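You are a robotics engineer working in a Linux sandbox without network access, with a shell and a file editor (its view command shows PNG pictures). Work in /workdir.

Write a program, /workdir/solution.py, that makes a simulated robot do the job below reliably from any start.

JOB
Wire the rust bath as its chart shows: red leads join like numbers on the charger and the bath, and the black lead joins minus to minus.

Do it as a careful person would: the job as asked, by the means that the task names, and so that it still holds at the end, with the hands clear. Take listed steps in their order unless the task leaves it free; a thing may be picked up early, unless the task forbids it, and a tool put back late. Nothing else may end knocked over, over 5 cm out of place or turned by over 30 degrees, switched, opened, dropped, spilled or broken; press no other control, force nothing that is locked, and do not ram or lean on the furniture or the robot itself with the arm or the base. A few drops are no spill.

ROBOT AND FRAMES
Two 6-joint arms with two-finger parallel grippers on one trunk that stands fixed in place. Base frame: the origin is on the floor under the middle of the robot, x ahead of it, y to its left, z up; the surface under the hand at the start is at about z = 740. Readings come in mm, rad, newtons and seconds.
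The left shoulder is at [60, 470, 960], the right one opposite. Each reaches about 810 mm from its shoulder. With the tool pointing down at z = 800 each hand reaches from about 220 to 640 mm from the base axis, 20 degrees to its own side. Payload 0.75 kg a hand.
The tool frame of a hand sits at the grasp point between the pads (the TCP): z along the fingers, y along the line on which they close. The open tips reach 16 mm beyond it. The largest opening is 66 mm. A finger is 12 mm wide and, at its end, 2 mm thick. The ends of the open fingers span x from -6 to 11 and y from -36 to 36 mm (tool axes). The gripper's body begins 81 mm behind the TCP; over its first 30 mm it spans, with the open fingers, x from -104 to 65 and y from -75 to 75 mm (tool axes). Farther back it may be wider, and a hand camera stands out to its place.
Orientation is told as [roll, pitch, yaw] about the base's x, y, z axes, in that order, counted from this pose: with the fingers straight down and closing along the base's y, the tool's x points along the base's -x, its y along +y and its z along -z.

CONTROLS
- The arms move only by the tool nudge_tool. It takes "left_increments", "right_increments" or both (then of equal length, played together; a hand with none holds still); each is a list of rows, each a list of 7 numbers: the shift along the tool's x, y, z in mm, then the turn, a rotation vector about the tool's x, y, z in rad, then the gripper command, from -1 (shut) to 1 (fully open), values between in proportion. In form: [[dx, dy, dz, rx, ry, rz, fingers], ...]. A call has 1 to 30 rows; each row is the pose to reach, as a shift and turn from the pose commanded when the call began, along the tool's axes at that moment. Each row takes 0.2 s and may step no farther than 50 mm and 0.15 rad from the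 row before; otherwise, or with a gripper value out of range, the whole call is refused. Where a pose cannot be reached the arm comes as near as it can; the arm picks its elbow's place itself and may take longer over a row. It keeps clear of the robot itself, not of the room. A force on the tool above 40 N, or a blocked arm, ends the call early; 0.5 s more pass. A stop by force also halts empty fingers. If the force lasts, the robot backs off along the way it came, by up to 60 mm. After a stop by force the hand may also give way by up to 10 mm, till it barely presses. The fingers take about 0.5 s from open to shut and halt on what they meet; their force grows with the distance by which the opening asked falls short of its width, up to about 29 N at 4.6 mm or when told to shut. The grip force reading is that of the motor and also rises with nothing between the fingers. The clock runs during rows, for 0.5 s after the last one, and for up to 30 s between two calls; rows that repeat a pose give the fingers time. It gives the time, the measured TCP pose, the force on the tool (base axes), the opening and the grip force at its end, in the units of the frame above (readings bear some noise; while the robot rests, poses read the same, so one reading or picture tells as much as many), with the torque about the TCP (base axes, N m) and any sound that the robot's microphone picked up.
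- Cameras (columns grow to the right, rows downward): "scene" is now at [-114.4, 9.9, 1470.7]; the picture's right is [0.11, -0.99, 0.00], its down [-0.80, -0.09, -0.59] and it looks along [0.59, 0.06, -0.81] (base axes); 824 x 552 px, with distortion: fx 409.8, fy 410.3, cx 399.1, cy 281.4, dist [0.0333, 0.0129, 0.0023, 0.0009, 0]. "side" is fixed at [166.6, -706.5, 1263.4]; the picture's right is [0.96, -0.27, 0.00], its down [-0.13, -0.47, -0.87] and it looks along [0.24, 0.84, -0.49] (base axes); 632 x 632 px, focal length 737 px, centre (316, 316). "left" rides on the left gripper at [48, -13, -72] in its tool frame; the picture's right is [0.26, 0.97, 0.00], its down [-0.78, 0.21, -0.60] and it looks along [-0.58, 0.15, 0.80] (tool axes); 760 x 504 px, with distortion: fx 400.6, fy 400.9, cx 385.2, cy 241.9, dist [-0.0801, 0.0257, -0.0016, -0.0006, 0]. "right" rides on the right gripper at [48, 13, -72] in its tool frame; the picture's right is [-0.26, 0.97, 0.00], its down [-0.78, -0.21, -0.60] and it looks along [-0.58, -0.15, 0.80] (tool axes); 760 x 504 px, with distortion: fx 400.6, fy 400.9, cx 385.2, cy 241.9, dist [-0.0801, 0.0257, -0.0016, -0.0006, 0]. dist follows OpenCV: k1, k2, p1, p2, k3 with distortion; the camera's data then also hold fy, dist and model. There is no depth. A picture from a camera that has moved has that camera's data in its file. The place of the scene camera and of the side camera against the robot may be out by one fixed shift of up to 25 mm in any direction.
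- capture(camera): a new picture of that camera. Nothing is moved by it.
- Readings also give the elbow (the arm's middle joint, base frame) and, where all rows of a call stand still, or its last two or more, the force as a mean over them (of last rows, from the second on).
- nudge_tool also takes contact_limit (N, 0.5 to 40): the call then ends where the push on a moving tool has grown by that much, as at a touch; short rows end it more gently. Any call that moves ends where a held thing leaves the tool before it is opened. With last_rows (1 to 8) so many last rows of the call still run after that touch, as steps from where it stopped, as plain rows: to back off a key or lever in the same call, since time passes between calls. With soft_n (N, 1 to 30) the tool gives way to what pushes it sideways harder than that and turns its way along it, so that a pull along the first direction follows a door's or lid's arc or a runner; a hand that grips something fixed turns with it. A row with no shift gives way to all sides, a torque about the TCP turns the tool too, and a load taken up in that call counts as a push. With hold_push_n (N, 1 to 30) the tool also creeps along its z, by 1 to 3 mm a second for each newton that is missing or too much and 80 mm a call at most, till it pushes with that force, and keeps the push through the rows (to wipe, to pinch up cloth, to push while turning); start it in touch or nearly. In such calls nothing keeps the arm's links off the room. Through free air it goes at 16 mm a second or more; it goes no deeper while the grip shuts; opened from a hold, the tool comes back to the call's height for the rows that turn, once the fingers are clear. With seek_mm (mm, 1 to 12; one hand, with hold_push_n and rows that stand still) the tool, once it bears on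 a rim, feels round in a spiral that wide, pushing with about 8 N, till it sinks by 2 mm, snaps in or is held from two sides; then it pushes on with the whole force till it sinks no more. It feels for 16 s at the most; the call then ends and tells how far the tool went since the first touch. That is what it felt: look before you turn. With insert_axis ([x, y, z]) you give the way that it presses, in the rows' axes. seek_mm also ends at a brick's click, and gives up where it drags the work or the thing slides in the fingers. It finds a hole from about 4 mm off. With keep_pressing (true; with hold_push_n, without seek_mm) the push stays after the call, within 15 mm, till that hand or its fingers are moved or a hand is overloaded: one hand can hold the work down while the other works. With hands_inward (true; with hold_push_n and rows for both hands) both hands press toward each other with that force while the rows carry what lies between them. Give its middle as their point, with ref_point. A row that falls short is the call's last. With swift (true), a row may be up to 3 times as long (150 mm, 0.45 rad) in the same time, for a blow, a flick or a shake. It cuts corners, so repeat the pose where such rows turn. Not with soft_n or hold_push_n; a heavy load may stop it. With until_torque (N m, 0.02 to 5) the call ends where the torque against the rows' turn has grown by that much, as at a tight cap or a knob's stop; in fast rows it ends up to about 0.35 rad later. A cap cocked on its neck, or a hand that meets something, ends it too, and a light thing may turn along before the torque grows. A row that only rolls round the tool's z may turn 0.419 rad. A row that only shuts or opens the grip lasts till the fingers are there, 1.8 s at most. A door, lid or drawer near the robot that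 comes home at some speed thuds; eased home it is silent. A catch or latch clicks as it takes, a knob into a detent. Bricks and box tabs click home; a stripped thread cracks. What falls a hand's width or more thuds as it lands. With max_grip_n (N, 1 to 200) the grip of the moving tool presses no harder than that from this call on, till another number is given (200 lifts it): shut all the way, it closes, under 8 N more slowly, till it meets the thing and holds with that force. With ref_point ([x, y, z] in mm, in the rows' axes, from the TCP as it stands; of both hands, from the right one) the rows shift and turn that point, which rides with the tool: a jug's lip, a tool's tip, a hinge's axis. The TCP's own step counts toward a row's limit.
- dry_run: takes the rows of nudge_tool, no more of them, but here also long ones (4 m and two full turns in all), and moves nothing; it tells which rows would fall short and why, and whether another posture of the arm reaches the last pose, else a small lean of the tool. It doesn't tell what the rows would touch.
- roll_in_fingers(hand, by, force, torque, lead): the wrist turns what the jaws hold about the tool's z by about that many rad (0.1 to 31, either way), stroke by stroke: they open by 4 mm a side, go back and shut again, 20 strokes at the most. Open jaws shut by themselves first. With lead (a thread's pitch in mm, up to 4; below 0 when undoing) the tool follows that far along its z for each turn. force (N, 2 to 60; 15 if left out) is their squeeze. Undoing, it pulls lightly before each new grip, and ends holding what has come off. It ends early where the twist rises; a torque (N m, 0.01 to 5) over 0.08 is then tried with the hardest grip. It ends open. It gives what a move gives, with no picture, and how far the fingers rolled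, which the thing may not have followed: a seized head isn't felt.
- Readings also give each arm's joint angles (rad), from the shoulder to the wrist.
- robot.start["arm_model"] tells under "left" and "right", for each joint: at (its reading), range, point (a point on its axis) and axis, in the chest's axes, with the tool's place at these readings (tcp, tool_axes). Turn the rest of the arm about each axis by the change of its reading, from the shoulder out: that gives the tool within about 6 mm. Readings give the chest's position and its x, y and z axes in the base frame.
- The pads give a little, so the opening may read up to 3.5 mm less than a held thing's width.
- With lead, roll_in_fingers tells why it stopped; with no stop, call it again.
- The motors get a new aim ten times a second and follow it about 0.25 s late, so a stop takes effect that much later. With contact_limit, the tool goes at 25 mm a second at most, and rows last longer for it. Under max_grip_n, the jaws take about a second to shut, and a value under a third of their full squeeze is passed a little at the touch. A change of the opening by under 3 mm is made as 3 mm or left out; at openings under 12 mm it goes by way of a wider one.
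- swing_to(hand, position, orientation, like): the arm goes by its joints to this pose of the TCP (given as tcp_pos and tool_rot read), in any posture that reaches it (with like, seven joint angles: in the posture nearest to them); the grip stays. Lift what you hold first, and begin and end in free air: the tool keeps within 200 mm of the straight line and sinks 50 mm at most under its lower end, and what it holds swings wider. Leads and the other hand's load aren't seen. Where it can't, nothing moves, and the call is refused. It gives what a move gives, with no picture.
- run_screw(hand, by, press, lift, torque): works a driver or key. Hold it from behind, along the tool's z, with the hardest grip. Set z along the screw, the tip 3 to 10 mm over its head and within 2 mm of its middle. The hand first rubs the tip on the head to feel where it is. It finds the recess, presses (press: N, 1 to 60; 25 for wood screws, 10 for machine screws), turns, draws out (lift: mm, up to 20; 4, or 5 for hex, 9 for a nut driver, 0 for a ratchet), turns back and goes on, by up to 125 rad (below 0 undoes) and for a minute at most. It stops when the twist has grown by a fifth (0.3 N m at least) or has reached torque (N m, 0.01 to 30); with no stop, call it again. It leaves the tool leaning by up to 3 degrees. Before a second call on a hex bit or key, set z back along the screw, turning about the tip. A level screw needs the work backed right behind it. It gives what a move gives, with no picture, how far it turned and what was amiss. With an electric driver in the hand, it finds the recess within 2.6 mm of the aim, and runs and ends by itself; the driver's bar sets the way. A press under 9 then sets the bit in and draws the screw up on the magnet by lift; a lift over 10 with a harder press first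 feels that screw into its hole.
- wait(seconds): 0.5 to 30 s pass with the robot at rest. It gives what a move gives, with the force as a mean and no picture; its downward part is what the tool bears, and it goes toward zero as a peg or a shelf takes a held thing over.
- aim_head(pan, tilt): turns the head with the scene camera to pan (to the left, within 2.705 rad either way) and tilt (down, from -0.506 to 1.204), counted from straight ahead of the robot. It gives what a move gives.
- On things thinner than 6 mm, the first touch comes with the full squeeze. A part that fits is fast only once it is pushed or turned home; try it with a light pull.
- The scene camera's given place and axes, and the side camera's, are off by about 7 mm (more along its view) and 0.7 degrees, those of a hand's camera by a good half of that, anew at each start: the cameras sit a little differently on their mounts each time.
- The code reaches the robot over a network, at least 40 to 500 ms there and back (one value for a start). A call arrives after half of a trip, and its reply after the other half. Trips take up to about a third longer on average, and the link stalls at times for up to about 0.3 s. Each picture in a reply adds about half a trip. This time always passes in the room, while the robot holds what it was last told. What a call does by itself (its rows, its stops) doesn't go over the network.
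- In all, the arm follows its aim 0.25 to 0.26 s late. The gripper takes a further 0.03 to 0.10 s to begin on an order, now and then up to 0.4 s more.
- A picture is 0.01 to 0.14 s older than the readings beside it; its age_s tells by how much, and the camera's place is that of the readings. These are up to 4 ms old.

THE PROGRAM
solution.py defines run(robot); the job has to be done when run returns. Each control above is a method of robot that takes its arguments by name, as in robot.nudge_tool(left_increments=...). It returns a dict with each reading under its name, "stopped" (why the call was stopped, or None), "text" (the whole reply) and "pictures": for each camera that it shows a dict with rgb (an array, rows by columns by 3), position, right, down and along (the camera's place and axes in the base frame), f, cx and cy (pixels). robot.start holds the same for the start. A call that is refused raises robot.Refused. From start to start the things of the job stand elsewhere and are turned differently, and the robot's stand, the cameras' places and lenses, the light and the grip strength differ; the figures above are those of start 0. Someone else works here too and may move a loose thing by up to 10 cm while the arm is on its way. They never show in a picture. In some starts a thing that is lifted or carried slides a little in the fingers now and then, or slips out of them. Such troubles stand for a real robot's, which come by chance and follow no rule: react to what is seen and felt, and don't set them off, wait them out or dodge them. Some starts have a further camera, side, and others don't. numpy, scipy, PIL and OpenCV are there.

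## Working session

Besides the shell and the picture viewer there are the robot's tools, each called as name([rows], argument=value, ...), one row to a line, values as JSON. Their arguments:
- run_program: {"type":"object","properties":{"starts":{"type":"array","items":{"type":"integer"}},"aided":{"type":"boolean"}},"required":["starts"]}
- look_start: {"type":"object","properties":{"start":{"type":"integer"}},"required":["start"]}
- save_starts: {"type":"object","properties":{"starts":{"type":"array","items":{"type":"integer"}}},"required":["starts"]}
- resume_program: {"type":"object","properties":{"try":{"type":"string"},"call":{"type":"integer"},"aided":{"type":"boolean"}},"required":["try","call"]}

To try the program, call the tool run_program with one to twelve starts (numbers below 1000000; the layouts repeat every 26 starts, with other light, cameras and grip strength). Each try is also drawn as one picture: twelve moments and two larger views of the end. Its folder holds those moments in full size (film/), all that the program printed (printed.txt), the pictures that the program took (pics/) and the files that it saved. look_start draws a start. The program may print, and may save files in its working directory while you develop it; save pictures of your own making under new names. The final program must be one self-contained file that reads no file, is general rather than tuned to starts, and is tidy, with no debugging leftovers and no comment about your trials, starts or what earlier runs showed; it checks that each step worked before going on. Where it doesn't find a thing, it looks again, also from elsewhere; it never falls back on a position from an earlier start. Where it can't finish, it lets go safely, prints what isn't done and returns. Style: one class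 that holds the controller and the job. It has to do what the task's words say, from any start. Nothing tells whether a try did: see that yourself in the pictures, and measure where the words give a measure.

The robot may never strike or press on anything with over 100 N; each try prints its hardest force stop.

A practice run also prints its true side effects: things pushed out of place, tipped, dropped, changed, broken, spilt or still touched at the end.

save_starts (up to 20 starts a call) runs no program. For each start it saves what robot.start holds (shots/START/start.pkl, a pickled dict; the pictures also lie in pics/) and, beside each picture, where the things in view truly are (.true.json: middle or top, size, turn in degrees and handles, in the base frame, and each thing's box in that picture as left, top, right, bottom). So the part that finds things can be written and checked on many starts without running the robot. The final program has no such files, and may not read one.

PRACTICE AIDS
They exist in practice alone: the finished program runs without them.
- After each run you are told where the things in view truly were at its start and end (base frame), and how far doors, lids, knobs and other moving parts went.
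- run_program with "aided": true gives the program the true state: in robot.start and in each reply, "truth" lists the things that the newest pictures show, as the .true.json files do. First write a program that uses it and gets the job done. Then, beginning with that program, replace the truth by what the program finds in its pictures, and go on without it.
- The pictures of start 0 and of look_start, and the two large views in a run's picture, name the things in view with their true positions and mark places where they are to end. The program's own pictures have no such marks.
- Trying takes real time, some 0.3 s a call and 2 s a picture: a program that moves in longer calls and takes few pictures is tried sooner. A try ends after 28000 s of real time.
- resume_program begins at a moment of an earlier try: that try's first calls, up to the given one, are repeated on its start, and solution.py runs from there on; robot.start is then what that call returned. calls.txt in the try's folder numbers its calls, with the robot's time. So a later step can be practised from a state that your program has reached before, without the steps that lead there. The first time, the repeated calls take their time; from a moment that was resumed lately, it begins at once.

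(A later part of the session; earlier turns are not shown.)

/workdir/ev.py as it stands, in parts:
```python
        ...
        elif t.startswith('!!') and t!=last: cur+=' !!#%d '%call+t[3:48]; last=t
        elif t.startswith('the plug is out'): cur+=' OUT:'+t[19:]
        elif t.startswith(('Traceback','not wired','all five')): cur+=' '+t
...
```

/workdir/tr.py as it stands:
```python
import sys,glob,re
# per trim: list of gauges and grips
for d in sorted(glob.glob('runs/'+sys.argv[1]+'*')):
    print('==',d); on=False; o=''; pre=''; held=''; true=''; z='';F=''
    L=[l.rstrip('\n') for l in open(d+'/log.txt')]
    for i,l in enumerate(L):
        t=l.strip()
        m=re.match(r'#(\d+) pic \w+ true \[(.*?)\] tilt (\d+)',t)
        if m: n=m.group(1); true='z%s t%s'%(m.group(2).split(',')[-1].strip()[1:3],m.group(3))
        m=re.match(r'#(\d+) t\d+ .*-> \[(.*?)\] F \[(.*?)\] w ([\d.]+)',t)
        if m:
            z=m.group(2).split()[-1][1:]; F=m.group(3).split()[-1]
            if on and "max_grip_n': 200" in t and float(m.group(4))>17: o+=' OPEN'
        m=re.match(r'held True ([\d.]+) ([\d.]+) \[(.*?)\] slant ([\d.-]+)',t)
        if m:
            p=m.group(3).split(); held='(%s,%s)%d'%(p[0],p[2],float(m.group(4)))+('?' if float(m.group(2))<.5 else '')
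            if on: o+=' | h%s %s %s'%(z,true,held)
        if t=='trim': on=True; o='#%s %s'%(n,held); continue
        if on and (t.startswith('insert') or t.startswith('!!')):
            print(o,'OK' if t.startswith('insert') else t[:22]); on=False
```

run_program(starts=[0,3,6,7,9,12,20,1,17,11], aided=true)

```text
start 0: the program ran to its end; ended at 1151 s after 830 calls; force stops 0; side effects: none; picture: runs/032_start0/film.png
truly, at the start (base frame, mm): red lead middle [229.0, 30.0, 743.0]; red banana plug middle [233.0, 299.0, 747.0], turned 178.0 degrees; red banana plug middle [225.0, -239.0, 747.0], turned 177.0 degrees; red lead middle [272.0, 58.0, 743.0]; red banana plug middle [269.0, 327.0, 747.0], turned 179.0 degrees; red banana plug middle [276.0, -211.0, 747.0], turned 179.0 degrees; red lead middle [352.0, 27.0, 743.0]; red banana plug middle [352.0, 296.0, 747.0], turned -180.0 degrees; red banana plug middle [352.0, -242.0, 747.0], turned 180.0 degrees; red lead middle [417.0, 65.0, 743.0]; red banana plug middle [427.0, 333.0, 747.0], turned 176.0 degrees; red banana plug middle [406.0, -204.0, 747.0], turned 176.0 degrees; black lead middle [319.0, 6.0, 743.0]; black banana plug middle [316.0, 275.0, 747.0], turned 179.0 degrees; black banana plug middle [322.0, -263.0, 747.0], turned 179.0 degrees; grey rust bath middle [516.0, -92.0, 793.0], turned -90.0 degrees
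truly, at the end (base frame, mm): red lead middle [455.0, 65.0, 833.0]; red banana plug middle [498.0, 243.0, 831.0], turned 24.0 degrees; red banana plug middle [549.0, -68.0, 790.0], turned -49.0 degrees; red lead middle [468.0, 54.0, 851.0]; red banana plug middle [501.0, 205.0, 831.0], turned 2.0 degrees; red banana plug middle [475.0, -5.0, 857.0], turned 109.0 degrees; red lead middle [432.0, 10.0, 808.0]; red banana plug middle [504.0, 167.0, 831.0], turned -1.0 degrees; red banana plug middle [353.0, -205.0, 748.0], turned 170.0 degrees; red lead middle [459.0, 16.0, 803.0]; red banana plug middle [507.0, 129.0, 831.0], turned -41.0 degrees; red banana plug middle [429.0, -213.0, 748.0], turned 7.0 degrees; black lead middle [396.0, -36.0, 789.0]; black banana plug middle [510.0, 91.0, 831.0], turned -5.0 degrees; black banana plug middle [320.0, -256.0, 748.0], turned 171.0 degrees; blue charger middle [521.0, 168.0, 780.0], turned -85.0 degrees
gave up

start 3: the program ran to its end; ended at 1013 s after 601 calls; force stops 0; side effects: none; picture: runs/032_start3/film.png
truly, at the start (base frame, mm): red lead middle [286.0, 76.0, 743.0]; red banana plug middle [300.0, 344.0, 747.0], turned 176.0 degrees; red banana plug middle [272.0, -193.0, 747.0], turned 175.0 degrees; red lead middle [336.0, 75.0, 743.0]; red banana plug middle [336.0, 344.0, 747.0], turned -180.0 degrees; red banana plug middle [336.0, -194.0, 747.0], turned 180.0 degrees; red lead middle [402.0, 77.0, 743.0]; red banana plug middle [402.0, 346.0, 747.0], turned -180.0 degrees; red banana plug middle [402.0, -192.0, 747.0], turned 180.0 degrees; red lead middle [435.0, 85.0, 743.0]; red banana plug middle [435.0, 354.0, 747.0], turned -180.0 degrees; red banana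 plug middle [435.0, -184.0, 747.0], turned 180.0 degrees; black lead middle [369.0, 80.0, 743.0]; black banana plug middle [369.0, 349.0, 747.0], turned -180.0 degrees; black banana plug middle [369.0, -189.0, 747.0], turned 180.0 degrees; grey rust bath middle [545.0, -32.0, 793.0], turned -90.0 degrees
truly, at the end (base frame, mm): red lead middle [286.0, 76.0, 743.0]; red banana plug middle [300.0, 344.0, 747.0], turned 177.0 degrees; red banana plug middle [272.0, -193.0, 747.0], turned 177.0 degrees; red lead middle [319.0, 67.0, 744.0]; red banana plug middle [347.0, 321.0, 748.0], turned -25.0 degrees; red banana plug middle [336.0, -195.0, 747.0], turned 177.0 degrees; red lead middle [413.0, -3.0, 743.0]; red banana plug middle [336.0, 219.0, 752.0], turned 112.0 degrees; red banana plug middle [397.0, -255.0, 748.0], turned -176.0 degrees; red lead middle [456.0, 25.0, 791.0]; red banana plug middle [533.0, 157.0, 828.0], turned -117.0 degrees; red banana plug middle [433.0, -182.0, 748.0], turned -170.0 degrees; black lead middle [451.0, 24.0, 807.0]; black banana plug middle [511.0, 142.0, 831.0], turned -20.0 degrees; black banana plug middle [384.0, -194.0, 747.0], turned -2.0 degrees; blue charger middle [527.0, 218.0, 780.0], turned -90.0 degrees
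gave up

start 6: the program ran to its end; ended at 655 s after 518 calls; force stops 0; side effects: none; picture: runs/032_start6/film.png
truly, at the start (base frame, mm): red lead middle [238.0, -7.0, 743.0]; red banana plug middle [240.0, 262.0, 747.0], turned 178.0 degrees; red banana plug middle [236.0, -276.0, 747.0], turned 178.0 degrees; red lead middle [280.0, -34.0, 743.0]; red banana plug middle [274.0, 235.0, 747.0], turned 180.0 degrees; red banana plug middle [286.0, -303.0, 747.0], turned 179.0 degrees; red lead middle [352.0, -23.0, 743.0]; red banana plug middle [352.0, 246.0, 747.0], turned -180.0 degrees; red banana plug middle [352.0, -292.0, 747.0], turned 180.0 degrees; red lead middle [422.0, -28.0, 743.0]; red banana plug middle [431.0, 241.0, 747.0], turned 177.0 degrees; red banana plug middle [413.0, -297.0, 747.0], turned 176.0 degrees; black lead middle [319.0, -20.0, 743.0]; black banana plug middle [319.0, 249.0, 747.0], turned -180.0 degrees; black banana plug middle [319.0, -289.0, 747.0], turned 180.0 degrees; blue charger middle [533.0, 120.0, 780.0], turned -90.0 degrees
truly, at the end (base frame, mm): red lead middle [238.0, -7.0, 743.0]; red banana plug middle [240.0, 262.0, 747.0], turned 178.0 degrees; red banana plug middle [236.0, -276.0, 747.0], turned 178.0 degrees; red lead middle [280.0, -34.0, 743.0]; red banana plug middle [272.0, 234.0, 748.0], turned -176.0 degrees; red banana plug middle [286.0, -303.0, 747.0], turned -179.0 degrees; red lead middle [354.0, -21.0, 743.0]; red banana plug middle [350.0, 250.0, 748.0], turned -177.0 degrees; red banana plug middle [352.0, -292.0, 747.0], turned 180.0 degrees; red lead middle [434.0, -24.0, 745.0]; red banana plug middle [394.0, 144.0, 750.0], turned -34.0 degrees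; red banana plug middle [415.0, -277.0, 748.0], turned 177.0 degrees; black lead middle [437.0, -106.0, 802.0]; black banana plug middle [516.0, 45.0, 831.0], turned 1.0 degrees; black banana plug middle [313.0, -305.0, 748.0], turned 159.0 degrees; blue charger middle [533.0, 120.0, 780.0], turned -90.0 degrees
gave up

start 7: the program ran to its end; ended at 1071 s after 807 calls; force stops 0; side effects: rb lead2 is still touched; picture: runs/032_start7/film.png
truly, at the start (base frame, mm): red lead middle [302.0, 92.0, 743.0]; red banana plug middle [298.0, 361.0, 747.0], turned 180.0 degrees; red banana plug middle [306.0, -177.0, 747.0], turned 179.0 degrees; red lead middle [336.0, 75.0, 743.0]; red banana plug middle [336.0, 344.0, 747.0], turned -180.0 degrees; red banana plug middle [336.0, -194.0, 747.0], turned 180.0 degrees; red lead middle [402.0, 77.0, 743.0]; red banana plug middle [402.0, 346.0, 747.0], turned -180.0 degrees; red banana plug middle [402.0, -192.0, 747.0], turned 180.0 degrees; red lead middle [476.0, 120.0, 743.0]; red banana plug middle [493.0, 388.0, 748.0], turned 111.0 degrees; red banana plug middle [459.0, -148.0, 747.0], turned 175.0 degrees; black lead middle [368.0, 67.0, 743.0]; black banana plug middle [367.0, 336.0, 747.0], turned 179.0 degrees; black banana plug middle [369.0, -202.0, 747.0], turned 178.0 degrees; blue charger middle [547.0, 225.0, 780.0], turned -85.0 degrees
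truly, at the end (base frame, mm): red lead middle [302.0, 91.0, 743.0]; red banana plug middle [298.0, 359.0, 748.0], turned 4.0 degrees; red banana plug middle [306.0, -177.0, 747.0], turned -179.0 degrees; red lead middle [335.0, 74.0, 743.0]; red banana plug middle [344.0, 341.0, 747.0], turned 172.0 degrees; red banana plug middle [336.0, -194.0, 747.0], turned -180.0 degrees; red lead middle [389.0, 71.0, 743.0]; red banana plug middle [369.0, 328.0, 750.0], turned 108.0 degrees; red banana plug middle [402.0, -192.0, 748.0], turned 179.0 degrees; red lead middle [465.0, 95.0, 775.0]; red banana plug middle [531.0, 185.0, 831.0], turned -81.0 degrees; red banana plug middle [487.0, -118.0, 747.0], turned -167.0 degrees; black lead middle [446.0, -4.0, 788.0]; black banana plug middle [534.0, 147.0, 831.0], turned 24.0 degrees; black banana plug middle [362.0, -231.0, 748.0], turned 157.0 degrees; blue charger middle [545.0, 224.0, 780.0], turned -85.0 degrees
gave up

start 9: the program ran to its end; ended at 1404 s after 1028 calls; force stops 0; side effects: none; picture: runs/032_start9/film.png
truly, at the start (base frame, mm): red lead middle [295.0, 57.0, 743.0]; red banana plug middle [303.0, 325.0, 747.0], turned 177.0 degrees; red banana plug middle [288.0, -212.0, 747.0], turned 176.0 degrees; red lead middle [331.0, 30.0, 743.0]; red banana plug middle [337.0, 299.0, 747.0], turned 177.0 degrees; red banana plug middle [326.0, -239.0, 747.0], turned 177.0 degrees; red lead middle [402.0, 27.0, 743.0]; red banana plug middle [402.0, 296.0, 747.0], turned -180.0 degrees; red banana plug middle [402.0, -242.0, 747.0], turned 180.0 degrees; red lead middle [435.0, 35.0, 743.0]; red banana plug middle [435.0, 304.0, 747.0], turned -180.0 degrees;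 red banana plug middle [435.0, -234.0, 747.0], turned 180.0 degrees; black lead middle [367.0, 31.0, 743.0]; black banana plug middle [370.0, 300.0, 747.0], turned 178.0 degrees; black banana plug middle [364.0, -238.0, 747.0], turned 177.0 degrees; blue charger middle [525.0, 168.0, 780.0], turned -90.0 degrees
truly, at the end (base frame, mm): red lead middle [516.0, 81.0, 890.0]; red banana plug middle [508.0, 244.0, 831.0], turned -6.0 degrees; red banana plug middle [606.0, 3.0, 857.0], turned -143.0 degrees; red lead middle [499.0, 53.0, 849.0]; red banana plug middle [508.0, 206.0, 832.0], turned -12.0 degrees; red banana plug middle [517.0, 9.0, 857.0], turned 137.0 degrees; red lead middle [510.0, -25.0, 845.0]; red banana plug middle [508.0, 168.0, 831.0], turned -14.0 degrees; red banana plug middle [594.0, -169.0, 857.0], turned 137.0 degrees; red lead middle [467.0, -10.0, 806.0]; red banana plug middle [508.0, 130.0, 831.0], turned -32.0 degrees; red banana plug middle [435.0, -231.0, 748.0], turned 176.0 degrees; black lead middle [528.0, -22.0, 852.0]; black banana plug middle [508.0, 92.0, 831.0], turned -33.0 degrees; black banana plug middle [525.0, -78.0, 858.0], turned 176.0 degrees; blue charger middle [525.0, 168.0, 780.0], turned -90.0 degrees
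gave up

start 12: the program ran to its end; ended at 713 s after 437 calls; force stops 0; side effects: none; picture: runs/032_start12/film.png
truly, at the start (base frame, mm): red lead middle [238.0, -18.0, 743.0]; red banana plug middle [238.0, 251.0, 747.0], turned 179.0 degrees; red banana plug middle [239.0, -287.0, 747.0], turned 178.0 degrees; red lead middle [286.0, -25.0, 743.0]; red banana plug middle [286.0, 244.0, 747.0], turned -180.0 degrees; red banana plug middle [286.0, -294.0, 747.0], turned 180.0 degrees; red lead middle [352.0, -23.0, 743.0]; red banana plug middle [352.0, 246.0, 747.0], turned -180.0 degrees; red banana plug middle [352.0, -292.0, 747.0], turned 180.0 degrees; red lead middle [409.0, -22.0, 743.0]; red banana plug middle [388.0, 246.0, 747.0], turned -177.0 degrees; red banana plug middle [429.0, -290.0, 747.0], turned -178.0 degrees; black lead middle [319.0, -20.0, 743.0]; black banana plug middle [319.0, 249.0, 747.0], turned -180.0 degrees; black banana plug middle [319.0, -289.0, 747.0], turned 180.0 degrees; blue charger middle [506.0, 121.0, 780.0], turned -92.0 degrees
truly, at the end (base frame, mm): red lead middle [238.0, -18.0, 743.0]; red banana plug middle [238.0, 251.0, 748.0], turned 180.0 degrees; red banana plug middle [239.0, -287.0, 747.0], turned -180.0 degrees; red lead middle [284.0, -25.0, 743.0]; red banana plug middle [286.0, 244.0, 748.0], turned -180.0 degrees; red banana plug middle [286.0, -294.0, 747.0], turned -180.0 degrees; red lead middle [361.0, -23.0, 743.0]; red banana plug middle [352.0, 246.0, 747.0], turned -180.0 degrees; red banana plug middle [352.0, -292.0, 748.0], turned -1.0 degrees; red lead middle [413.0, -22.0, 743.0]; red banana plug middle [388.0, 246.0, 747.0], turned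 -176.0 degrees; red banana plug middle [429.0, -290.0, 747.0], turned -176.0 degrees; black lead middle [294.0, -83.0, 745.0]; black banana plug middle [357.0, 59.0, 747.0], turned -58.0 degrees; black banana plug middle [313.0, -314.0, 748.0], turned 161.0 degrees; blue charger middle [506.0, 120.0, 780.0], turned -92.0 degrees
gave up

start 20: the program ran to its end; ended at 1501 s after 945 calls; force stops 0; side effects: none; picture: runs/032_start20/film.png
truly, at the start (base frame, mm): red lead middle [275.0, 155.0, 743.0]; red banana plug middle [269.0, 424.0, 747.0], turned 180.0 degrees; red banana plug middle [281.0, -114.0, 747.0], turned 179.0 degrees; red lead middle [326.0, 141.0, 743.0]; red banana plug middle [323.0, 410.0, 747.0], turned 179.0 degrees; red banana plug middle [329.0, -128.0, 747.0], turned 179.0 degrees; red lead middle [462.0, 123.0, 743.0]; red banana plug middle [472.0, 397.0, 747.0], turned 167.0 degrees; red banana plug middle [494.0, -141.0, 747.0], turned 180.0 degrees; red lead middle [420.0, 124.0, 743.0]; red banana plug middle [416.0, 393.0, 747.0], turned -180.0 degrees; red banana plug middle [425.0, -145.0, 747.0], turned 179.0 degrees; black lead middle [363.0, 105.0, 743.0]; black banana plug middle [365.0, 374.0, 747.0], turned 178.0 degrees; black banana plug middle [362.0, -164.0, 747.0], turned 178.0 degrees; grey rust bath middle [551.0, 28.0, 793.0], turned -93.0 degrees
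truly, at the end (base frame, mm): red lead middle [541.0, 207.0, 848.0]; red banana plug middle [562.0, 350.0, 831.0], turned 15.0 degrees; red banana plug middle [609.0, 110.0, 857.0], turned 123.0 degrees; red lead middle [524.0, 185.0, 842.0]; red banana plug middle [560.0, 312.0, 831.0], turned -5.0 degrees; red banana plug middle [519.0, 115.0, 858.0], turned -171.0 degrees; red lead middle [467.0, 80.0, 790.0]; red banana plug middle [556.0, 236.0, 831.0], turned -26.0 degrees; red banana plug middle [489.0, -141.0, 748.0], turned -177.0 degrees; red lead middle [480.0, 151.0, 793.0]; red banana plug middle [558.0, 274.0, 831.0], turned -11.0 degrees; red banana plug middle [374.0, -34.0, 748.0], turned 179.0 degrees; black lead middle [532.0, 124.0, 835.0]; black banana plug middle [554.0, 198.0, 831.0], turned -4.0 degrees; black banana plug middle [529.0, 28.0, 858.0], turned -47.0 degrees; blue charger middle [575.0, 273.0, 780.0], turned -93.0 degrees
gave up

start 1: the program ran to its end; ended at 1377 s after 1018 calls; force stops 0; side effects: none; picture: runs/032_start1/film.png
truly, at the start (base frame, mm): red lead middle [280.0, 95.0, 743.0]; red banana plug middle [287.0, 364.0, 747.0], turned 177.0 degrees; red banana plug middle [273.0, -174.0, 747.0], turned 177.0 degrees; red lead middle [335.0, 100.0, 743.0]; red banana plug middle [333.0, 369.0, 747.0], turned 179.0 degrees; red banana plug middle [337.0, -169.0, 747.0], turned 179.0 degrees; red lead middle [402.0, 127.0, 743.0]; red banana plug middle [402.0, 396.0, 747.0], turned -180.0 degrees; red banana plug middle [402.0, -142.0, 747.0], turned 180.0 degrees; red lead middle [442.0, 127.0, 743.0]; red banana plug middle [444.0, 396.0, 747.0], turned 178.0 degrees;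 red banana plug middle [441.0, -142.0, 747.0], turned 178.0 degrees; black lead middle [369.0, 130.0, 743.0]; black banana plug middle [369.0, 399.0, 747.0], turned -180.0 degrees; black banana plug middle [369.0, -139.0, 747.0], turned 180.0 degrees; grey rust bath middle [556.0, 21.0, 793.0], turned -92.0 degrees
truly, at the end (base frame, mm): red lead middle [542.0, 192.0, 862.0]; red banana plug middle [529.0, 348.0, 832.0], turned 6.0 degrees; red banana plug middle [601.0, 113.0, 857.0], turned 156.0 degrees; red lead middle [512.0, 175.0, 856.0]; red banana plug middle [537.0, 310.0, 831.0], turned 6.0 degrees; red banana plug middle [511.0, 111.0, 857.0], turned 161.0 degrees; red lead middle [469.0, 110.0, 801.0]; red banana plug middle [544.0, 273.0, 831.0], turned 12.0 degrees; red banana plug middle [396.0, -114.0, 747.0], turned 168.0 degrees; red lead middle [472.0, 108.0, 804.0]; red banana plug middle [551.0, 236.0, 831.0], turned 7.0 degrees; red banana plug middle [432.0, -102.0, 748.0], turned -170.0 degrees; black lead middle [464.0, 78.0, 806.0]; black banana plug middle [558.0, 198.0, 831.0], turned 2.0 degrees; black banana plug middle [381.0, -141.0, 747.0], turned -6.0 degrees; grey rust bath middle [549.0, 26.0, 793.0], turned -89.0 degrees
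gave up

start 17: the program ran to its end; ended at 839 s after 616 calls; force stops 0; side effects: none; picture: runs/032_start17/film.png
truly, at the start (base frame, mm): red lead middle [323.0, 68.0, 743.0]; red banana plug middle [321.0, 337.0, 747.0], turned 179.0 degrees; red banana plug middle [326.0, -201.0, 747.0], turned 179.0 degrees; red lead middle [386.0, 66.0, 743.0]; red banana plug middle [386.0, 335.0, 747.0], turned 179.0 degrees; red banana plug middle [386.0, -203.0, 747.0], turned 178.0 degrees; red lead middle [452.0, 77.0, 743.0]; red banana plug middle [452.0, 346.0, 747.0], turned -180.0 degrees; red banana plug middle [452.0, -192.0, 747.0], turned 180.0 degrees; red lead middle [508.0, 50.0, 743.0]; red banana plug middle [485.0, 317.0, 747.0], turned -176.0 degrees; red banana plug middle [532.0, -218.0, 747.0], turned -177.0 degrees; black lead middle [419.0, 80.0, 743.0]; black banana plug middle [419.0, 349.0, 747.0], turned -180.0 degrees; black banana plug middle [419.0, -189.0, 747.0], turned 180.0 degrees; blue charger middle [585.0, 226.0, 780.0], turned -88.0 degrees
truly, at the end (base frame, mm): red lead middle [495.0, 151.0, 809.0]; red banana plug middle [565.0, 301.0, 831.0], turned 6.0 degrees; red banana plug middle [377.0, -42.0, 748.0], turned 163.0 degrees; red lead middle [532.0, 112.0, 816.0]; red banana plug middle [566.0, 263.0, 832.0], turned -11.0 degrees; red banana plug middle [558.0, 22.0, 768.0], turned -26.0 degrees; red lead middle [445.0, 177.0, 833.0]; red banana plug middle [567.0, 225.0, 831.0], turned 0.0 degrees; red banana plug middle [497.0, 68.0, 748.0], turned 63.0 degrees; red lead middle [481.0, 161.0, 823.0]; red banana plug middle [569.0, 188.0, 831.0], turned -25.0 degrees; red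 banana plug middle [516.0, -8.0, 748.0], turned -159.0 degrees; black lead middle [518.0, 1.0, 817.0]; black banana plug middle [570.0, 150.0, 831.0], turned -23.0 degrees; black banana plug middle [418.0, -202.0, 748.0], turned -10.0 degrees; blue charger middle [585.0, 226.0, 780.0], turned -88.0 degrees
gave up

start 11: the program ran to its end; ended at 2128 s after 1291 calls; force stops 0; side effects: none; picture: runs/032_start11/film.png
truly, at the start (base frame, mm): red lead middle [305.0, 1.0, 743.0]; red banana plug middle [304.0, 270.0, 747.0], turned 179.0 degrees; red banana plug middle [306.0, -268.0, 747.0], turned 178.0 degrees; red lead middle [336.0, 25.0, 743.0]; red banana plug middle [336.0, 294.0, 747.0], turned -180.0 degrees; red banana plug middle [336.0, -244.0, 747.0], turned 180.0 degrees; red lead middle [402.0, 27.0, 743.0]; red banana plug middle [402.0, 296.0, 747.0], turned -180.0 degrees; red banana plug middle [402.0, -242.0, 747.0], turned 180.0 degrees; red lead middle [440.0, 53.0, 743.0]; red banana plug middle [445.0, 322.0, 747.0], turned 178.0 degrees; red banana plug middle [435.0, -216.0, 747.0], turned 177.0 degrees; black lead middle [369.0, 30.0, 743.0]; black banana plug middle [369.0, 299.0, 747.0], turned -180.0 degrees; black banana plug middle [369.0, -239.0, 747.0], turned 180.0 degrees; blue charger middle [538.0, 178.0, 780.0], turned -89.0 degrees
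truly, at the end (base frame, mm): red lead middle [492.0, 99.0, 866.0]; red banana plug middle [520.0, 254.0, 831.0], turned -11.0 degrees; red banana plug middle [599.0, 21.0, 857.0], turned -30.0 degrees; red lead middle [497.0, 81.0, 838.0]; red banana plug middle [521.0, 216.0, 831.0], turned -9.0 degrees; red banana plug middle [509.0, 17.0, 857.0], turned -148.0 degrees; red lead middle [428.0, 17.0, 788.0]; red banana plug middle [521.0, 178.0, 831.0], turned -11.0 degrees; red banana plug middle [401.0, -211.0, 748.0], turned -159.0 degrees; red lead middle [459.0, 311.0, 757.0]; red banana plug middle [521.0, 140.0, 832.0], turned -34.0 degrees; red banana plug middle [431.0, 392.0, 526.0], turned -71.0 degrees; black lead middle [486.0, 18.0, 858.0]; black banana plug middle [522.0, 102.0, 831.0], turned 4.0 degrees; black banana plug middle [529.0, -68.0, 857.0], turned -107.0 degrees; blue charger middle [538.0, 178.0, 780.0], turned -89.0 degrees
gave up
```

```bash
cd /workdir; python3 ev.py 032 40 | cut -c1-250 | sed 's/the plug //g; s/charger/c/g; s/bath/b/g'
```

```text
== runs/032_start0
#4 c minus: TlK[304 262] trim Icminus#19 p SNAP z831
#71 c 4: TlR[415 321] trim !!#123 slipped out of the fingers
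#127 c 4: TlR[305 306] trim Ic4#195 p SNAP z831
#242 c 3: TlR[340 283] trim Ic3#294 p SNAP z831
#342 c 2: TlR[257 313] trim Ic2#398 p SNAP z831
#446 c 1: TlR[221 286] trim Ic1#481 p SNAP z831
#530 b 2: TrR[284 -165] trim Ib2#545 p SNAP z857
#601 b 1: TrR[275 -108] trim Ib1#681 p p pull_out p shove pull_out !!#795 slipped out of the fingers
#799 b 1: TlR[502 121] !!#802 is not where it was
#805 b 1: TlR[502 121] !!#808 is not where it was
#810 b 1: picklR[502 121] !!#814 is not where it was
#818 b 1: picklR[502 121] !!#822 is not where it was
#826 b 1: picklR[502 121] !!#830 is not where it was
== runs/032_start1
#4 c minus: TlK[398 398] trim !!#39 slipped out of the fingers
#43 c minus: TlK[341 343] trim Icminus#62 p p p SNAP z831
#129 c 4: TlR[474 395] !!#146 slipped out of the fingers
#150 c 4: picklR[479 400] lay
#182 c 4: TlR[398 351] trim Ic4#198 p p SNAP z831
#257 c 3: TlR[432 395] trim !!#337 slipped out of the fingers
#341 c 3: TlR[486 371] !!#360 does not sit well in the fingers put_back pull_out lay
#387 c 3: TlR[429 290] trim Ic3#454 p p p pull_out p SNAP z831
#565 c 2: TlR[365 365] trim Ic2#582 p SNAP z831
#634 c 1: TlR[315 363] trim Ic1#652 p SNAP z832
#706 b 2: TlR[396 -52] trim Ib2#758 p shove SNAP z857
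#822 b 1: TlR[363 7] trim Ib1#904 p p SNAP z857
#969 b minus: TrK[413 -143] !!#984 the fingers did not close on the plug
#987 b minus: TrK[411 -145] !!#1001 the fingers did not close on the plug
#1004 b minus: TrK[410 -144] !!#1018 the fingers did not close on the plug
== runs/032_start11
#4 c minus: TlK[353 297] trim Icminus#73 p SNAP z831
#125 c 4: TlR[429 320] trim Ic4#160 p SNAP z832
#209 c 3: TlR[386 294] trim Ic3#263 p p p pull_out p p SNAP z831
#386 c 2: TlR[320 291] trim Ic2#430 p SNAP z831
#478 c 1: TlR[289 267] trim Ic1#494 p SNAP z831
#545 b 2: TrR[339 -157] trim Ib2#587 p SNAP z857
#635 b 1: TrR[326 -111] trim Ib1#681 !!#715 the right arm fell short put_back pull_out lay
#735 b 1: TrR[338 -94] trim Ib1#778 !!#810 the right arm fell short put_back pull_out lay
#829 b 1: TlR[348 -28] trim !!#950 does not sit well in the fingers put_back pull_out lay !!#969 slipped out of the fingers
#973 b 1: TlR[279 79] trim Ib1#1018 p p p SNAP z857
#1095 b minus: TrK[348 -224] trim Ibminus#1132 p p p pull_out p SNAP z857 OUT:socket minus of the b
#1241 b minus: !!#1241 there is no way to move to a better 
#1242 b minus: !!#1242 there is no way to move to a better 
#1243 b minus: search !!#1289 a plug is nowhere to be seen
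#1291 b minus: !!#1291 there is no way to move to a better 
== runs/032_start12
#4 c minus: TlK[307 234] trim !!#39 slipped out of the fingers
#43 c minus: search TlK[245 195] trim !!#97 does not sit well in the fingers put_back pull_out lay
#126 c minus: TlK[281 133] trim Icminus#193 p p p pull_out p p p shove SNAP !!#332 the left arm was stopped: stopped in row 4 (l put_back pull_out lay
#368 c minus: TlK[297 104] trim !!#412 slipped out of the fingers
#417 c minus: TlK[345 49] !!#421 is not where it was
#425 c minus: TlK[345 49] !!#429 is not where it was
#433 c minus: TlK[345 49] !!#437 is not where it was
== runs/032_start17
#4 c minus: TlK[436 311] trim Icminus#46 p SNAP z831
#98 c 4: TlR[503 280] trim Ic4#132 p SNAP z831
#179 c 3: TlR[470 308] trim !!#219 slipped out of the fingers
#223 c 3: TlR[438 295] trim Ic3#253 p SNAP z831
#302 c 2: TlR[404 298] trim Ic2#319 p shove pull_out p shove SNAP z832
#438 c 1: TlR[339 301] trim Ic1#457 p SNAP z831
#506 b 2: pickrR[428 -129] lay
#536 b 2: TlR[348 -51] trim Ib2#551 p shove pull_out !!#608 slipped out of the fingers
#612 b 2: rake !!#612 is out of the hands' reach
#613 b 2: rake !!#613 is out of the hands' reach
#614 b 2: rake !!#614 is out of the hands' reach
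#615 b 2: rake !!#615 is out of the hands' reach
#616 b 2: rake !!#616 is out of the hands' reach
== runs/032_start20
#4 c minus: TlK[378 388] trim Icminus#21 p SNAP z831
#73 c 4: TlR[489 413] trim Ic4#112 p SNAP z831
#163 c 3: pickrR[444 -129] lay
#194 c 3: TlR[430 451] trim Ic3#248 p p SNAP z831
#311 c 2: TlR[336 424] trim Ic2#328 p SNAP z831
#380 c 1: TlR[281 437] trim Ic1#418 p p SNAP z831
#483 b 2: TlR[352 -4] trim Ib2#531 p p p shove SNAP z858
#620 b 1: TlR[351 53] trim Ib1#637 p shove SNAP z857
#704 b minus: TrK[387 -77] trim !!#749 slipped out of the fingers
#753 b minus: TrK[383 -87] trim Ibminus#789 p p shove SNAP z858 OUT:socket minus of the b
#870 b minus: search !!#913 a plug is nowhere to be seen
#915 b minus: picklK[658 231] !!#918 is not where it was
#921 b minus: rake !!#925 is not where it was
#928 b minus: picklK[658 230] !!#931 is not where it was
#934 b minus: rake !!#938 is not where it was
#941 b minus: rake !!#945 is not where it was
== runs/032_start3
#4 c minus: TlK[395 338] trim Icminus#75 p SNAP z831
#126 c 4: picklR[461 341] lay
#160 c 4: TlR[383 299] trim !!#201 slipped out of the fingers
#205 c 4: TlR[352 260] trim Ic4#247 p shove pull_out !!#311 slipped out of the fingers
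#315 c 4: picklR[556 146] !!#322 lies turned out of reach
#326 c 4: rake
#346 c 4: rake
#364 c 4: rake
#384 c 4: rake
#405 c 4: rake
#426 c 4: rake
#447 c 3: TlR[428 334] trim !!#480 slipped out of the fingers
#484 c 3: TlR[379 309] trim !!#519 slipped out of the fingers
#523 c 3: TlR[412 284] trim !!#561 slipped out of the fingers
#565 c 3: TlR[361 273] trim !!#601 slipped out of the fingers
== runs/032_start6
#4 c minus: TlK[350 241] trim Icminus#70 p SNAP z831
#119 c 4: TlR[465 232] trim !!#156 slipped out of the fingers
#160 c 4: TlR[416 218] trim !!#198 slipped out of the fingers
#202 c 4: TlR[324 193] trim !!#253 slipped out of the fingers
#257 c 4: TlR[312 132] !!#260 lies otherwise than it seemed
#263 c 4: TlR[312 132] !!#266 lies otherwise than it seemed
#269 c 4: TlR[312 132] trim !!#391 slipped out of the fingers
#395 c 4: TlR[309 101] trim Ic4#443 p shove pull_out !!#518 slipped out of the fingers
== runs/032_start7
#4 c minus: TlK[376 322] !!#18 slipped out of the fingers
#22 c minus: TlK[374 326] trim !!#134 does not sit well in the fingers put_back pull_out lay
#159 c minus: TlK[318 269] trim Icminus#229 p p SNAP z831
#294 c 4: TlR[500 374] !!#311 slipped out of the fingers
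#315 c 4: TlR[491 382] trim !!#418 slipped out of the fingers
#422 c 4: TlR[382 288] trim Ic4#478 p shove pull_out !!#553 slipped out of the fingers
#557 c 4: search TlR[534 203] trim !!#603 slipped out of the fingers
#607 c 4: TlR[431 358] trim Ic4#680 p p p shove SNAP z831
#772 c 3: TlR[403 331] trim !!#807 slipped out of the fingers
== runs/032_start9
#4 c minus: TlK[383 305] trim Icminus#69 p SNAP z831
#122 c 4: TlR[450 309] trim Ic4#158 p SNAP z831
#211 c 3: TlR[416 301] trim Ic3#264 p shove SNAP z831
#326 c 2: TlR[349 304] trim Ic2#344 p shove SNAP z832
#406 c 1: TlR[314 333] trim Ic1#423 p SNAP z831
#471 b 2: TrR[354 -165] trim Ib2#486 p shove SNAP z857
#551 b 1: TrR[338 -96] trim Ib1#597 p SNAP z857
#646 b minus: TrK[372 -260] trim Ibminus#758 p SNAP z858
#812 b 3: TrR[413 -215] trim Ib3#866 p p SNAP z857 OUT:socket minus of the b
#932 b minus: search !!#975 a plug is nowhere to be seen
#977 b minus: rake !!#977 is out of the hands' reach
#978 b minus: rake !!#978 is out of the hands' reach
#979 b minus: search !!#1024 a plug is nowhere to be seen
#1026 b minus: rake !!#1026 is out of the hands' reach
#1027 b minus: rake !!#1027 is out of the hands' reach
#1028 b minus: rake !!#1028 is out of the hands' reach
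```

```bash
cd /workdir && python3 tr.py 032 | cut -c1-230 | head -120
```

```text
== runs/032_start0
#19 (1.3,13.2)51 OK
#89 (2.2,9.9)90 | h55.2 z51 t105 (3.4,9.4)67 OPEN | h55.3 z51 t103 (12.8,17.6)65 | h60.4 z51 t103 (11.,21.4)71 OPEN | h60.5 z51 t104 (13.4,25.4)66 | h61.8 z51 t104 (6.5,21.)48? | h20.9 z10 t104 (6.7,21.1)47? !! the plug slipped ou
#145 (-0.7,10.2)100 | h55.1 z52 t106 (1.5,7.2)63 OPEN | h54.9 z52 t109 (6.9,9.8)60 | h58.5 z51 t105 (2.8,13.4)67 OPEN | h58.5 z52 t109 (3.,15.1)64? | h59.1 z51 t106 (2.6,13.7)68 | h24.4 z17 t106 (2.7,13.8)70 | h55.4 z48 t94 (3.7,1
#261 (0.9,13.3)87 | h54.9 z50 t99 (3.4,11.)59 OPEN | h55.2 z50 t101 (8.3,14.8)52? | h57.6 z50 t101 (3.8,14.1)62 OPEN | h57.6 z50 t101 (6.8,16.5)62 | h57.1 z49 t97 (2.6,14.5)58 | h15.7 z08 t97 (2.3,15.4)59 OK
#362 (3.8,13.6)88 | h54.5 z50 t101 (6.,12.7)62 OPEN | h55. z51 t103 (7.9,14.4)64 | h56.7 z51 t102 (3.7,13.)63 OPEN | h56.6 z51 t103 (5.3,13.3)64 | h55.8 z48 t92 (1.7,13.3)54 | h16. z09 t93 (1.4,14.1)55 OK
#465 (4.6,14.4)90 | h54.8 z49 t96 (7.1,13.3)57 | h10.4 z05 t98 (6.4,15.7)58 OK
#545 (2.5,13.3)51 OK
#619 (2.1,10.5)89 | h54.5 z51 t105 (3.4,10.)65 OPEN | h54.4 z49 t94 (6.7,14.8)54 | h58.7 z47 t90 (3.4,19.5)38 OPEN | h58.6 z49 t94 (3.9,18.7)55 | h60.7 z48 t90 (-0.8,17.4)29? | h14.5 z03 t91 (-0.8,16.8)30 | h58.2 z47 t90 (-0.,16.2
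== runs/032_start1
#21 (1.2,10.1)87 | h52.4 z51 t104 (2.,9.4)64 OPEN | h52.6 z50 t98 (6.3,21.8)50? !! the plug slipped ou
#62 (3.8,13.2)58 OK
#198 (0.9,13.5)51 OK
#277 (1.6,13.1)88 | h52.3 z50 t99 (4.2,10.)59 OPEN | h52.5 z51 t103 (7.2,13.2)57? | h56.8 z51 t103 (5.3,16.4)64 OPEN | h57.3 z51 t103 (7.7,19.2)65 | h58.1 z50 t100 (6.2,20.1)61 | h17. z10 t101 (6.,21.)62 | h57.4 z50 t100 (6.2,20.1
#405 (1.7,10.)64 | h52.5 z50 t101 (2.1,8.6)60 OPEN | h52.5 z51 t106 (2.4,9.4)74 | h53.8 z51 t103 (4.3,12.2)63 OPEN | h54.2 z52 t106 (4.2,12.5)66 | h55.8 z51 t105 (2.5,12.3)65 | h14. z10 t104 (2.2,13.4)66 | h52.3 z49 t94 (3.1,12.)5
#582 (0.9,13.8)51 OK
#652 (1.2,13.9)51 OK
#726 (-3.2,11.6)72 | h54.1 z49 t95 (-1.1,8.7)57 OPEN | h54.8 z48 t91 (-1.9,11.6)53 | h55.6 z48 t90 (3.4,14.6)51 | h04.5 z96 t89 (3.2,14.8)52 OK
#843 (1.8,9.4)89 | h54.1 z52 t105 (2.8,8.4)67 OPEN | h54.6 z51 t104 (3.2,12.8)71 | h53.9 z51 t104 (4.3,10.6)66 OPEN | h54.4 z51 t104 (4.2,10.9)65 | h58.7 z51 t104 (2.3,14.9)66 | h15.5 z08 t103 (2.1,15.4)67 | h57.9 z51 t101 (2.5,14
== runs/032_start11
#21 (2.9,10.3)90 | h55.7 z52 t106 (4.2,9.8)69 OPEN | h55.7 z51 t103 (8.,14.3)66 | h59.8 z50 t102 (2.8,15.)64 OPEN | h59.7 z51 t103 (4.4,16.5)66 | h61. z51 t100 (0.4,14.1)63 | h18.9 z09 t101 (0.2,14.8)64 | h55.5 z47 t90 (2.4,12.3)5
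#144 (1.9,12.6)91 | h55.7 z49 t95 (3.5,11.6)57 | h12.1 z06 t96 (3.,13.1)58 OK
#228 (0.9,11.7)90 | h55.5 z50 t100 (2.5,9.9)62 OPEN | h55.7 z50 t101 (9.9,15.9)63 | h61.4 z51 t101 (4.5,17.8)64 OPEN | h61.9 z50 t101 (5.3,22.)65 | h62.3 z49 t96 (-1.8,16.6)59 | h23.2 z10 t97 (-1.9,16.8)59 OK
#405 (2.1,11.7)91 | h55. z50 t100 (3.8,11.1)62 OPEN | h55.2 z50 t101 (6.7,12.2)62 | h57.9 z48 t93 (2.1,15.4)56 | h15.7 z07 t94 (1.8,16.2)56 OK
#494 (4.3,14.5)53 OK
#564 (-1.,9.8)90 | h56.3 z51 t103 (0.4,8.)66 OPEN | h56.5 z47 t90 (3.2,13.6)52 | h56.5 z48 t90 (3.6,13.7)52 | h03.2 z95 t92 (3.5,14.)52 OK
#655 (2.5,10.)91 | h55.9 z52 t106 (3.3,9.9)68 OPEN | h56.1 z48 t92 (4.2,13.5)54 | h55.7 z48 t90 (3.,13.9)52 | h06.5 z99 t91 (2.8,14.3)52 OK
#754 (1.1,10.2)88 | h54.8 z51 t105 (2.6,9.)68 OPEN | h54.9 z47 t90 (2.7,13.7)51 | h54.7 z47 t90 (2.8,13.6)51 | h05.9 z00 t90 (2.9,13.3)53 OK
#847 (1.2,13.4)90 | h55.6 z49 t96 (3.4,11.4)59 OPEN | h55.8 z51 t104 (-1.9,5.9)67 | h55.7 z47 t90 (-7.4,6.)54 OPEN | h55.7 z48 t93 (-9.7,6.)70 | h55.6 z47 t90 (-9.1,6.8)77? | h04.7 z97 t90 (-9.5,5.7)55 | h56.1 z47 t90 (-8.7,4.4)53
#991 (1.1,10.1)93 | h54.7 z51 t103 (2.2,9.3)67 OPEN | h54.8 z49 t97 (1.9,10.6)60 | h54.8 z48 t90 (2.4,13.3)53 | h03.6 z97 t92 (2.2,13.9)54 OK
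#1110 (3.6,9.9)90 | h56.9 z52 t107 (3.9,10.3)69 OPEN | h57.3 z48 t93 (3.8,13.9)56 | h56.9 z48 t93 (3.2,13.2)55 | h14.2 z06 t94 (3.1,13.5)55 OK
== runs/032_start12
#22 (1.7,8.5)90 | h56.3 z51 t105 (2.9,8.4)67 OPEN | h56.3 z50 t99 (13.6,18.6)38? !! the plug slipped ou
#65 (3.3,7.9)99 | h56.3 z52 t108 (4.8,8.3)69 OPEN | h56.3 z52 t110 (14.9,18.1)78? | h57.1 z53 t111 (16.4,23.5)32? OPEN | h56.8 z52 t110 (16.7,19.3)56? | h58.9 z53 t110 (12.3,22.6)33? | h16.7 z13 t112 (9.9,21.6)62? !! the plug does
#144 (6.6,9.7)73 | h56.6 z52 t110 (6.4,10.4)72 OPEN | h57. z52 t109 (6.7,10.1)70 | h60.6 z52 t107 (2.9,12.7)69 OPEN | h60.6 z52 t108 (3.2,12.2)70 | h64.5 z52 t108 (2.2,16.3)71 | h21.4 z10 t110 (2.3,16.)71 | h56.5 z47 t90 (6.1,14.7
#384 (3.9,8.7)89 | h55.4 z52 t107 (5.2,8.8)70 OPEN | h55.5 z47 t90 (10.6,1.9)43? | h60.2 z48 t90 (9.5,15.4)78? OPEN | h60.3 z47 t90 (18.5,14.5)32 !! the plug slipped ou
== runs/032_start17
#20 (3.5,11.6)89 | h57.5 z51 t103 (4.6,11.7)66 OPEN | h57.7 z49 t97 (7.9,15.8)59 | h59.7 z47 t90 (4.1,16.5)52 | h18.8 z07 t91 (4.,16.6)52 OK
#117 (1.2,13.2)91 | h57.4 z48 t93 (3.5,10.6)54 | h09.3 z00 t94 (2.7,13.2)56 OK
#199 (0.1,12.9)89 | h57.6 z49 t97 (2.2,9.9)58 OPEN | h57.7 z49 t98 (6.3,13.)30? !! the plug slipped ou
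#237 (2.6,14.3)97 | h57.7 z49 t97 (6.,12.4)58 | h12.4 z05 t98 (5.4,14.9)59 OK
#319 (2.3,13.6)52 OK
#457 (2.9,13.1)52 OK
#551 (-0.,14.4)51 OK
== runs/032_start20
#21 (1.9,12.5)50 OK
#92 (3.3,12.5)89 | h50.7 z49 t97 (4.6,12.4)57 | h05. z04 t97 (4.3,13.2)57 OK
#214 (0.3,10.3)86 | h50.1 z51 t104 (2.,7.9)62 OPEN | h50.1 z50 t101 (4.9,11.1)35? | h54.6 z50 t99 (7.5,19.9)59 OPEN | h54.6 z50 t101 (12.1,20.4)31? | h56.2 z50 t100 (4.7,19.4)59 | h16. z10 t100 (4.6,20.2)60 OK
#328 (1.9,12.7)50 OK
#400 (-0.1,13.6)86 | h50.3 z49 t97 (2.6,10.5)56 | h10.9 z10 t97 (2.2,11.7)57 OK
#504 (2.4,11.6)91 | h54.5 z50 t100 (3.7,10.2)62 OPEN | h54.5 z49 t95 (7.9,14.6)57 | h55.2 z47 t90 (3.9,14.4)52 | h12.4 z03 t89 (3.8,14.8)52 OK
#637 (1.5,11.6)51 OK
#722 (2.8,9.9)92 | h59.9 z52 t106 (3.3,10.1)70 OPEN | h60.2 z48 t90 (3.1,12.3)36? | h67. z47 t90 (0.4,23.5)25? OPEN | h67. z47 t90 (-0.2,21.2)54 !! the plug slipped ou
#768 (2.9,10.2)92 | h60.4 z52 t106 (3.5,10.5)71 OPEN | h60.7 z48 t90 (1.4,13.9)55 | h60.3 z47 t90 (1.8,12.8)54 | h06.1 z94 t91 (1.6,13.5)54 OK
== runs/032_start3
#21 (0.3,11.4)93 | h62.6 z49 t97 (2.,9.9)63 OPEN | h62.8 z49 t96 (4.9,12.6)62 | h64.9 z48 t93 (11.5,20.6)59 OPEN | h65. z49 t97 (12.2,20.6)69? | h65.2 z49 t93 (8.7,18.5)60 | h25.6 z09 t93 (9.3,18.6)60 | h63.1 z48 t90 (10.2,17.4)56
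#183 (1.1,10.6)93 | h62. z50 t100 (2.6,9.7)66 OPEN | h61.7 z51 t102 (12.,20.3)76? !! the plug slipped ou
#223 (2.1,7.9)68 | h63.9 z54 t102 (2.2,7.3)67 OPEN | h64.2 z54 t100 (3.,8.8)65 | h68.1 z50 t97 (3.1,16.6)49? | h26.6 z10 t98 (3.1,17.5)55? OK
#464 (-1.8,13.6)93 | h62.6 z48 t91 (0.6,10.4)57 OPEN | h62.7 z49 t96 (7.5,12.5)56 !! the plug slipped ou
#503 (0.3,10.8)98 | h62.8 z50 t100 (1.8,9.1)66 OPEN | h63.1 z50 t99 (6.3,11.7)64 !! the plug slipped ou
#544 (-1.6,11.6)101 | h62.3 z50 t99 (0.5,8.4)66 OPEN | h62.6 z50 t101 (8.8,13.2)67 !! the plug slipped ou
#584 (1.4,7.7)70 | h62.2 z52 t106 (1.6,7.2)69 OPEN | h62.2 z52 t106 (-11.6,8.2)33? !! the plug slipped ou
== runs/032_start6
#21 (2.,9.)93 | h56.4 z52 t107 (3.5,9.1)68 OPEN | h56.2 z51 t102 (9.,15.7)68 | h59.9 z50 t102 (2.3,13.7)67 OPEN | h59.9 z51 t102 (3.9,16.4)69 | h58.6 z49 t97 (1.9,12.9)61 | h16. z07 t98 (1.9,12.9)61 | h60.7 z47 t90 (2.4,12.7)55 | 
#140 (-0.5,12.1)94 | h60.4 z49 t94 (0.9,10.3)59 OPEN | h60.1 z50 t99 (-4.4,-3.1)42? !! the plug slipped ou
#181 (-1.2,10.4)97 | h58.5 z51 t103 (0.2,8.1)67 OPEN | h58.6 z52 t106 (11.2,14.5)70 !! the plug slipped ou
#223 (3.1,12.9)68 | h54. z50 t98 (4.2,11.7)62 OPEN | h54.2 z51 t103 (4.,18.)34? | h61.4 z51 t98 (7.6,23.6)42? OPEN | h61.5 z51 t104 (4.2,28.4)27? !! the plug slipped ou
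#291 (-1.1,9.6)101 | h49.3 z51 t101 (1.7,7.2)56? OPEN | h49.4 z54 t111 (1.7,3.8)69 | h49.3 z52 t104 (6.,10.3)64 OPEN | h49.6 z52 t105 (7.1,10.8)64 | h53.1 z52 t104 (2.7,11.4)64 | h12.1 z12 t105 (2.6,11.9)65 | h52.9 z50 t101 (2.7,1
#414 (3.2,8.6)88 | h45.2 z52 t106 (3.7,9.4)65 OPEN | h45.3 z49 t97 (3.5,11.3)55 | h49.2 z48 t90 (0.9,15.3)49 | h06.2 z06 t91 (1.,15.1)49 OK
== runs/032_start7
#37 (2.2,12.1)90 | h57.7 z51 t104 (3.7,10.7)68 OPEN | h57.9 z49 t98 (4.6,14.6)61 | h57.8 z49 t95 (3.4,13.3)59 OPEN | h58.2 z49 t98 (4.4,14.9)62 | h58.7 z49 t98 (3.7,13.5)61 | h16.9 z08 t98 (3.6,14.2)63 | h58.3 z49 t96 (3.8,13.6)60
#176 (2.2,11.3)96 | h58. z51 t102 (3.5,11.4)65 OPEN | h58. z51 t103 (5.1,13.4)67 | h58.5 z51 t103 (3.8,11.7)67 OPEN | h57.8 z51 t104 (6.2,13.9)68 | h58.9 z49 t96 (2.5,14.1)60 | h17. z08 t96 (2.4,14.7)61 | h58.1 z48 t92 (2.8,13.9)5
#333 (-1.2,12.)111 | h57.8 z50 t99 (3.,10.8)57? | h15.9 z09 t99 (1.6,12.4)63 | h57.9 z50 t99 (2.5,9.7)61 OPEN | h57.9 z50 t78 (5.9,10.)39 | h60.5 z49 t97 (-2.1,10.)60 OPEN | h60.5 z50 t96 (-0.3,10.9)58 | h57.9 z50 t97 (-2.,6.4)60 
#439 (1.9,9.6)72 | h57.6 z52 t106 (2.4,8.5)68 OPEN | h57.7 z51 t102 (-4.8,6.1)62? | h60.4 z47 t90 (0.4,15.8)44? | h21.6 z09 t90 (4.1,16.2)38? | h61.4 z48 t90 (1.,13.8)49 | h16.1 z03 t90 (-0.3,17.4)54 OK
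#581 (0.9,9.5)122 | h53.4 z62 t131 (14.4,6.9)87? OPEN | h53.5 z73 t175 (7.4,-5.7)40? !! the plug slipped ou
#625 (1.7,9.)92 | h57.5 z51 t104 (2.6,9.3)68 OPEN | h57.5 z52 t108 (4.,8.9)63? | h57.5 z51 t103 (4.6,11.4)65 OPEN | h57.7 z53 t111 (4.9,10.4)68? | h61.4 z54 t113 (3.1,12.)73 | h22.6 z16 t113 (3.,12.5)77 | h59.3 z52 t111 (3.8,11.4)
#791 (0.,13.)90 | h57.8 z49 t97 (1.9,10.5)59 OPEN | h57.9 z50 t99 (16.1,21.)75? !! the plug slipped ou
== runs/032_start9
#21 (0.6,9.2)92 | h57.4 z51 t104 (1.9,8.3)67 OPEN | h57.5 z51 t104 (13.,17.2)64? | h62. z51 t102 (2.,14.3)66 OPEN | h62.3 z51 t105 (6.2,18.4)66 | h61.8 z50 t99 (1.6,15.3)62 | h20.8 z09 t99 (1.8,14.7)64 | h58.7 z47 t90 (2.9,13.5)53
#142 (0.2,12.2)92 | h57.5 z48 t94 (2.4,10.7)57 | h11.4 z03 t95 (2.1,11.8)58 OK
#232 (-2.1,12.4)90 | h57.4 z49 t95 (0.3,8.9)58 OPEN | h57.6 z50 t99 (3.6,10.3)62 | h61.7 z49 t96 (7.1,19.4)59 OPEN | h61.6 z50 t99 (9.3,20.6)54? | h62.6 z49 t96 (5.4,19.5)59 | h19.9 z07 t97 (5.3,19.9)60 OK
#344 (0.9,12.)53 OK
#423 (2.,12.6)54 OK
#486 (2.2,15.2)52 OK
#569 (-2.2,11.3)87 | h53.1 z51 t102 (-0.4,8.1)62 OPEN | h53.5 z49 t94 (-0.2,10.2)54 | h53.1 z48 t93 (3.7,13.4)53 | h10.5 z06 t93 (3.3,14.6)54 OK
#661 (3.8,10.8)87 | h54.5 z52 t110 (5.,10.9)67 OPEN | h54.8 z51 t102 (4.4,14.)64 | h56.6 z50 t100 (2.4,14.7)62 OPEN | h56.5 z51 t102 (2.7,15.1)64 | h55.5 z50 t100 (2.4,13.6)62 | h12.4 z08 t101 (2.2,14.2)62 | h55.6 z49 t97 (3.1,12.
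#830 (2.3,14.1)90 | h53.6 z50 t99 (4.6,12.5)59 OPEN | h53.9 z51 t102 (4.8,12.9)62 | h56.7 z49 t97 (2.9,16.5)58 OPEN | h55.6 z51 t102 (4.3,14.6)64 | h56.7 z49 t97 (1.3,14.8)58 | h11.4 z04 t98 (0.7,16.6)59 OK
```

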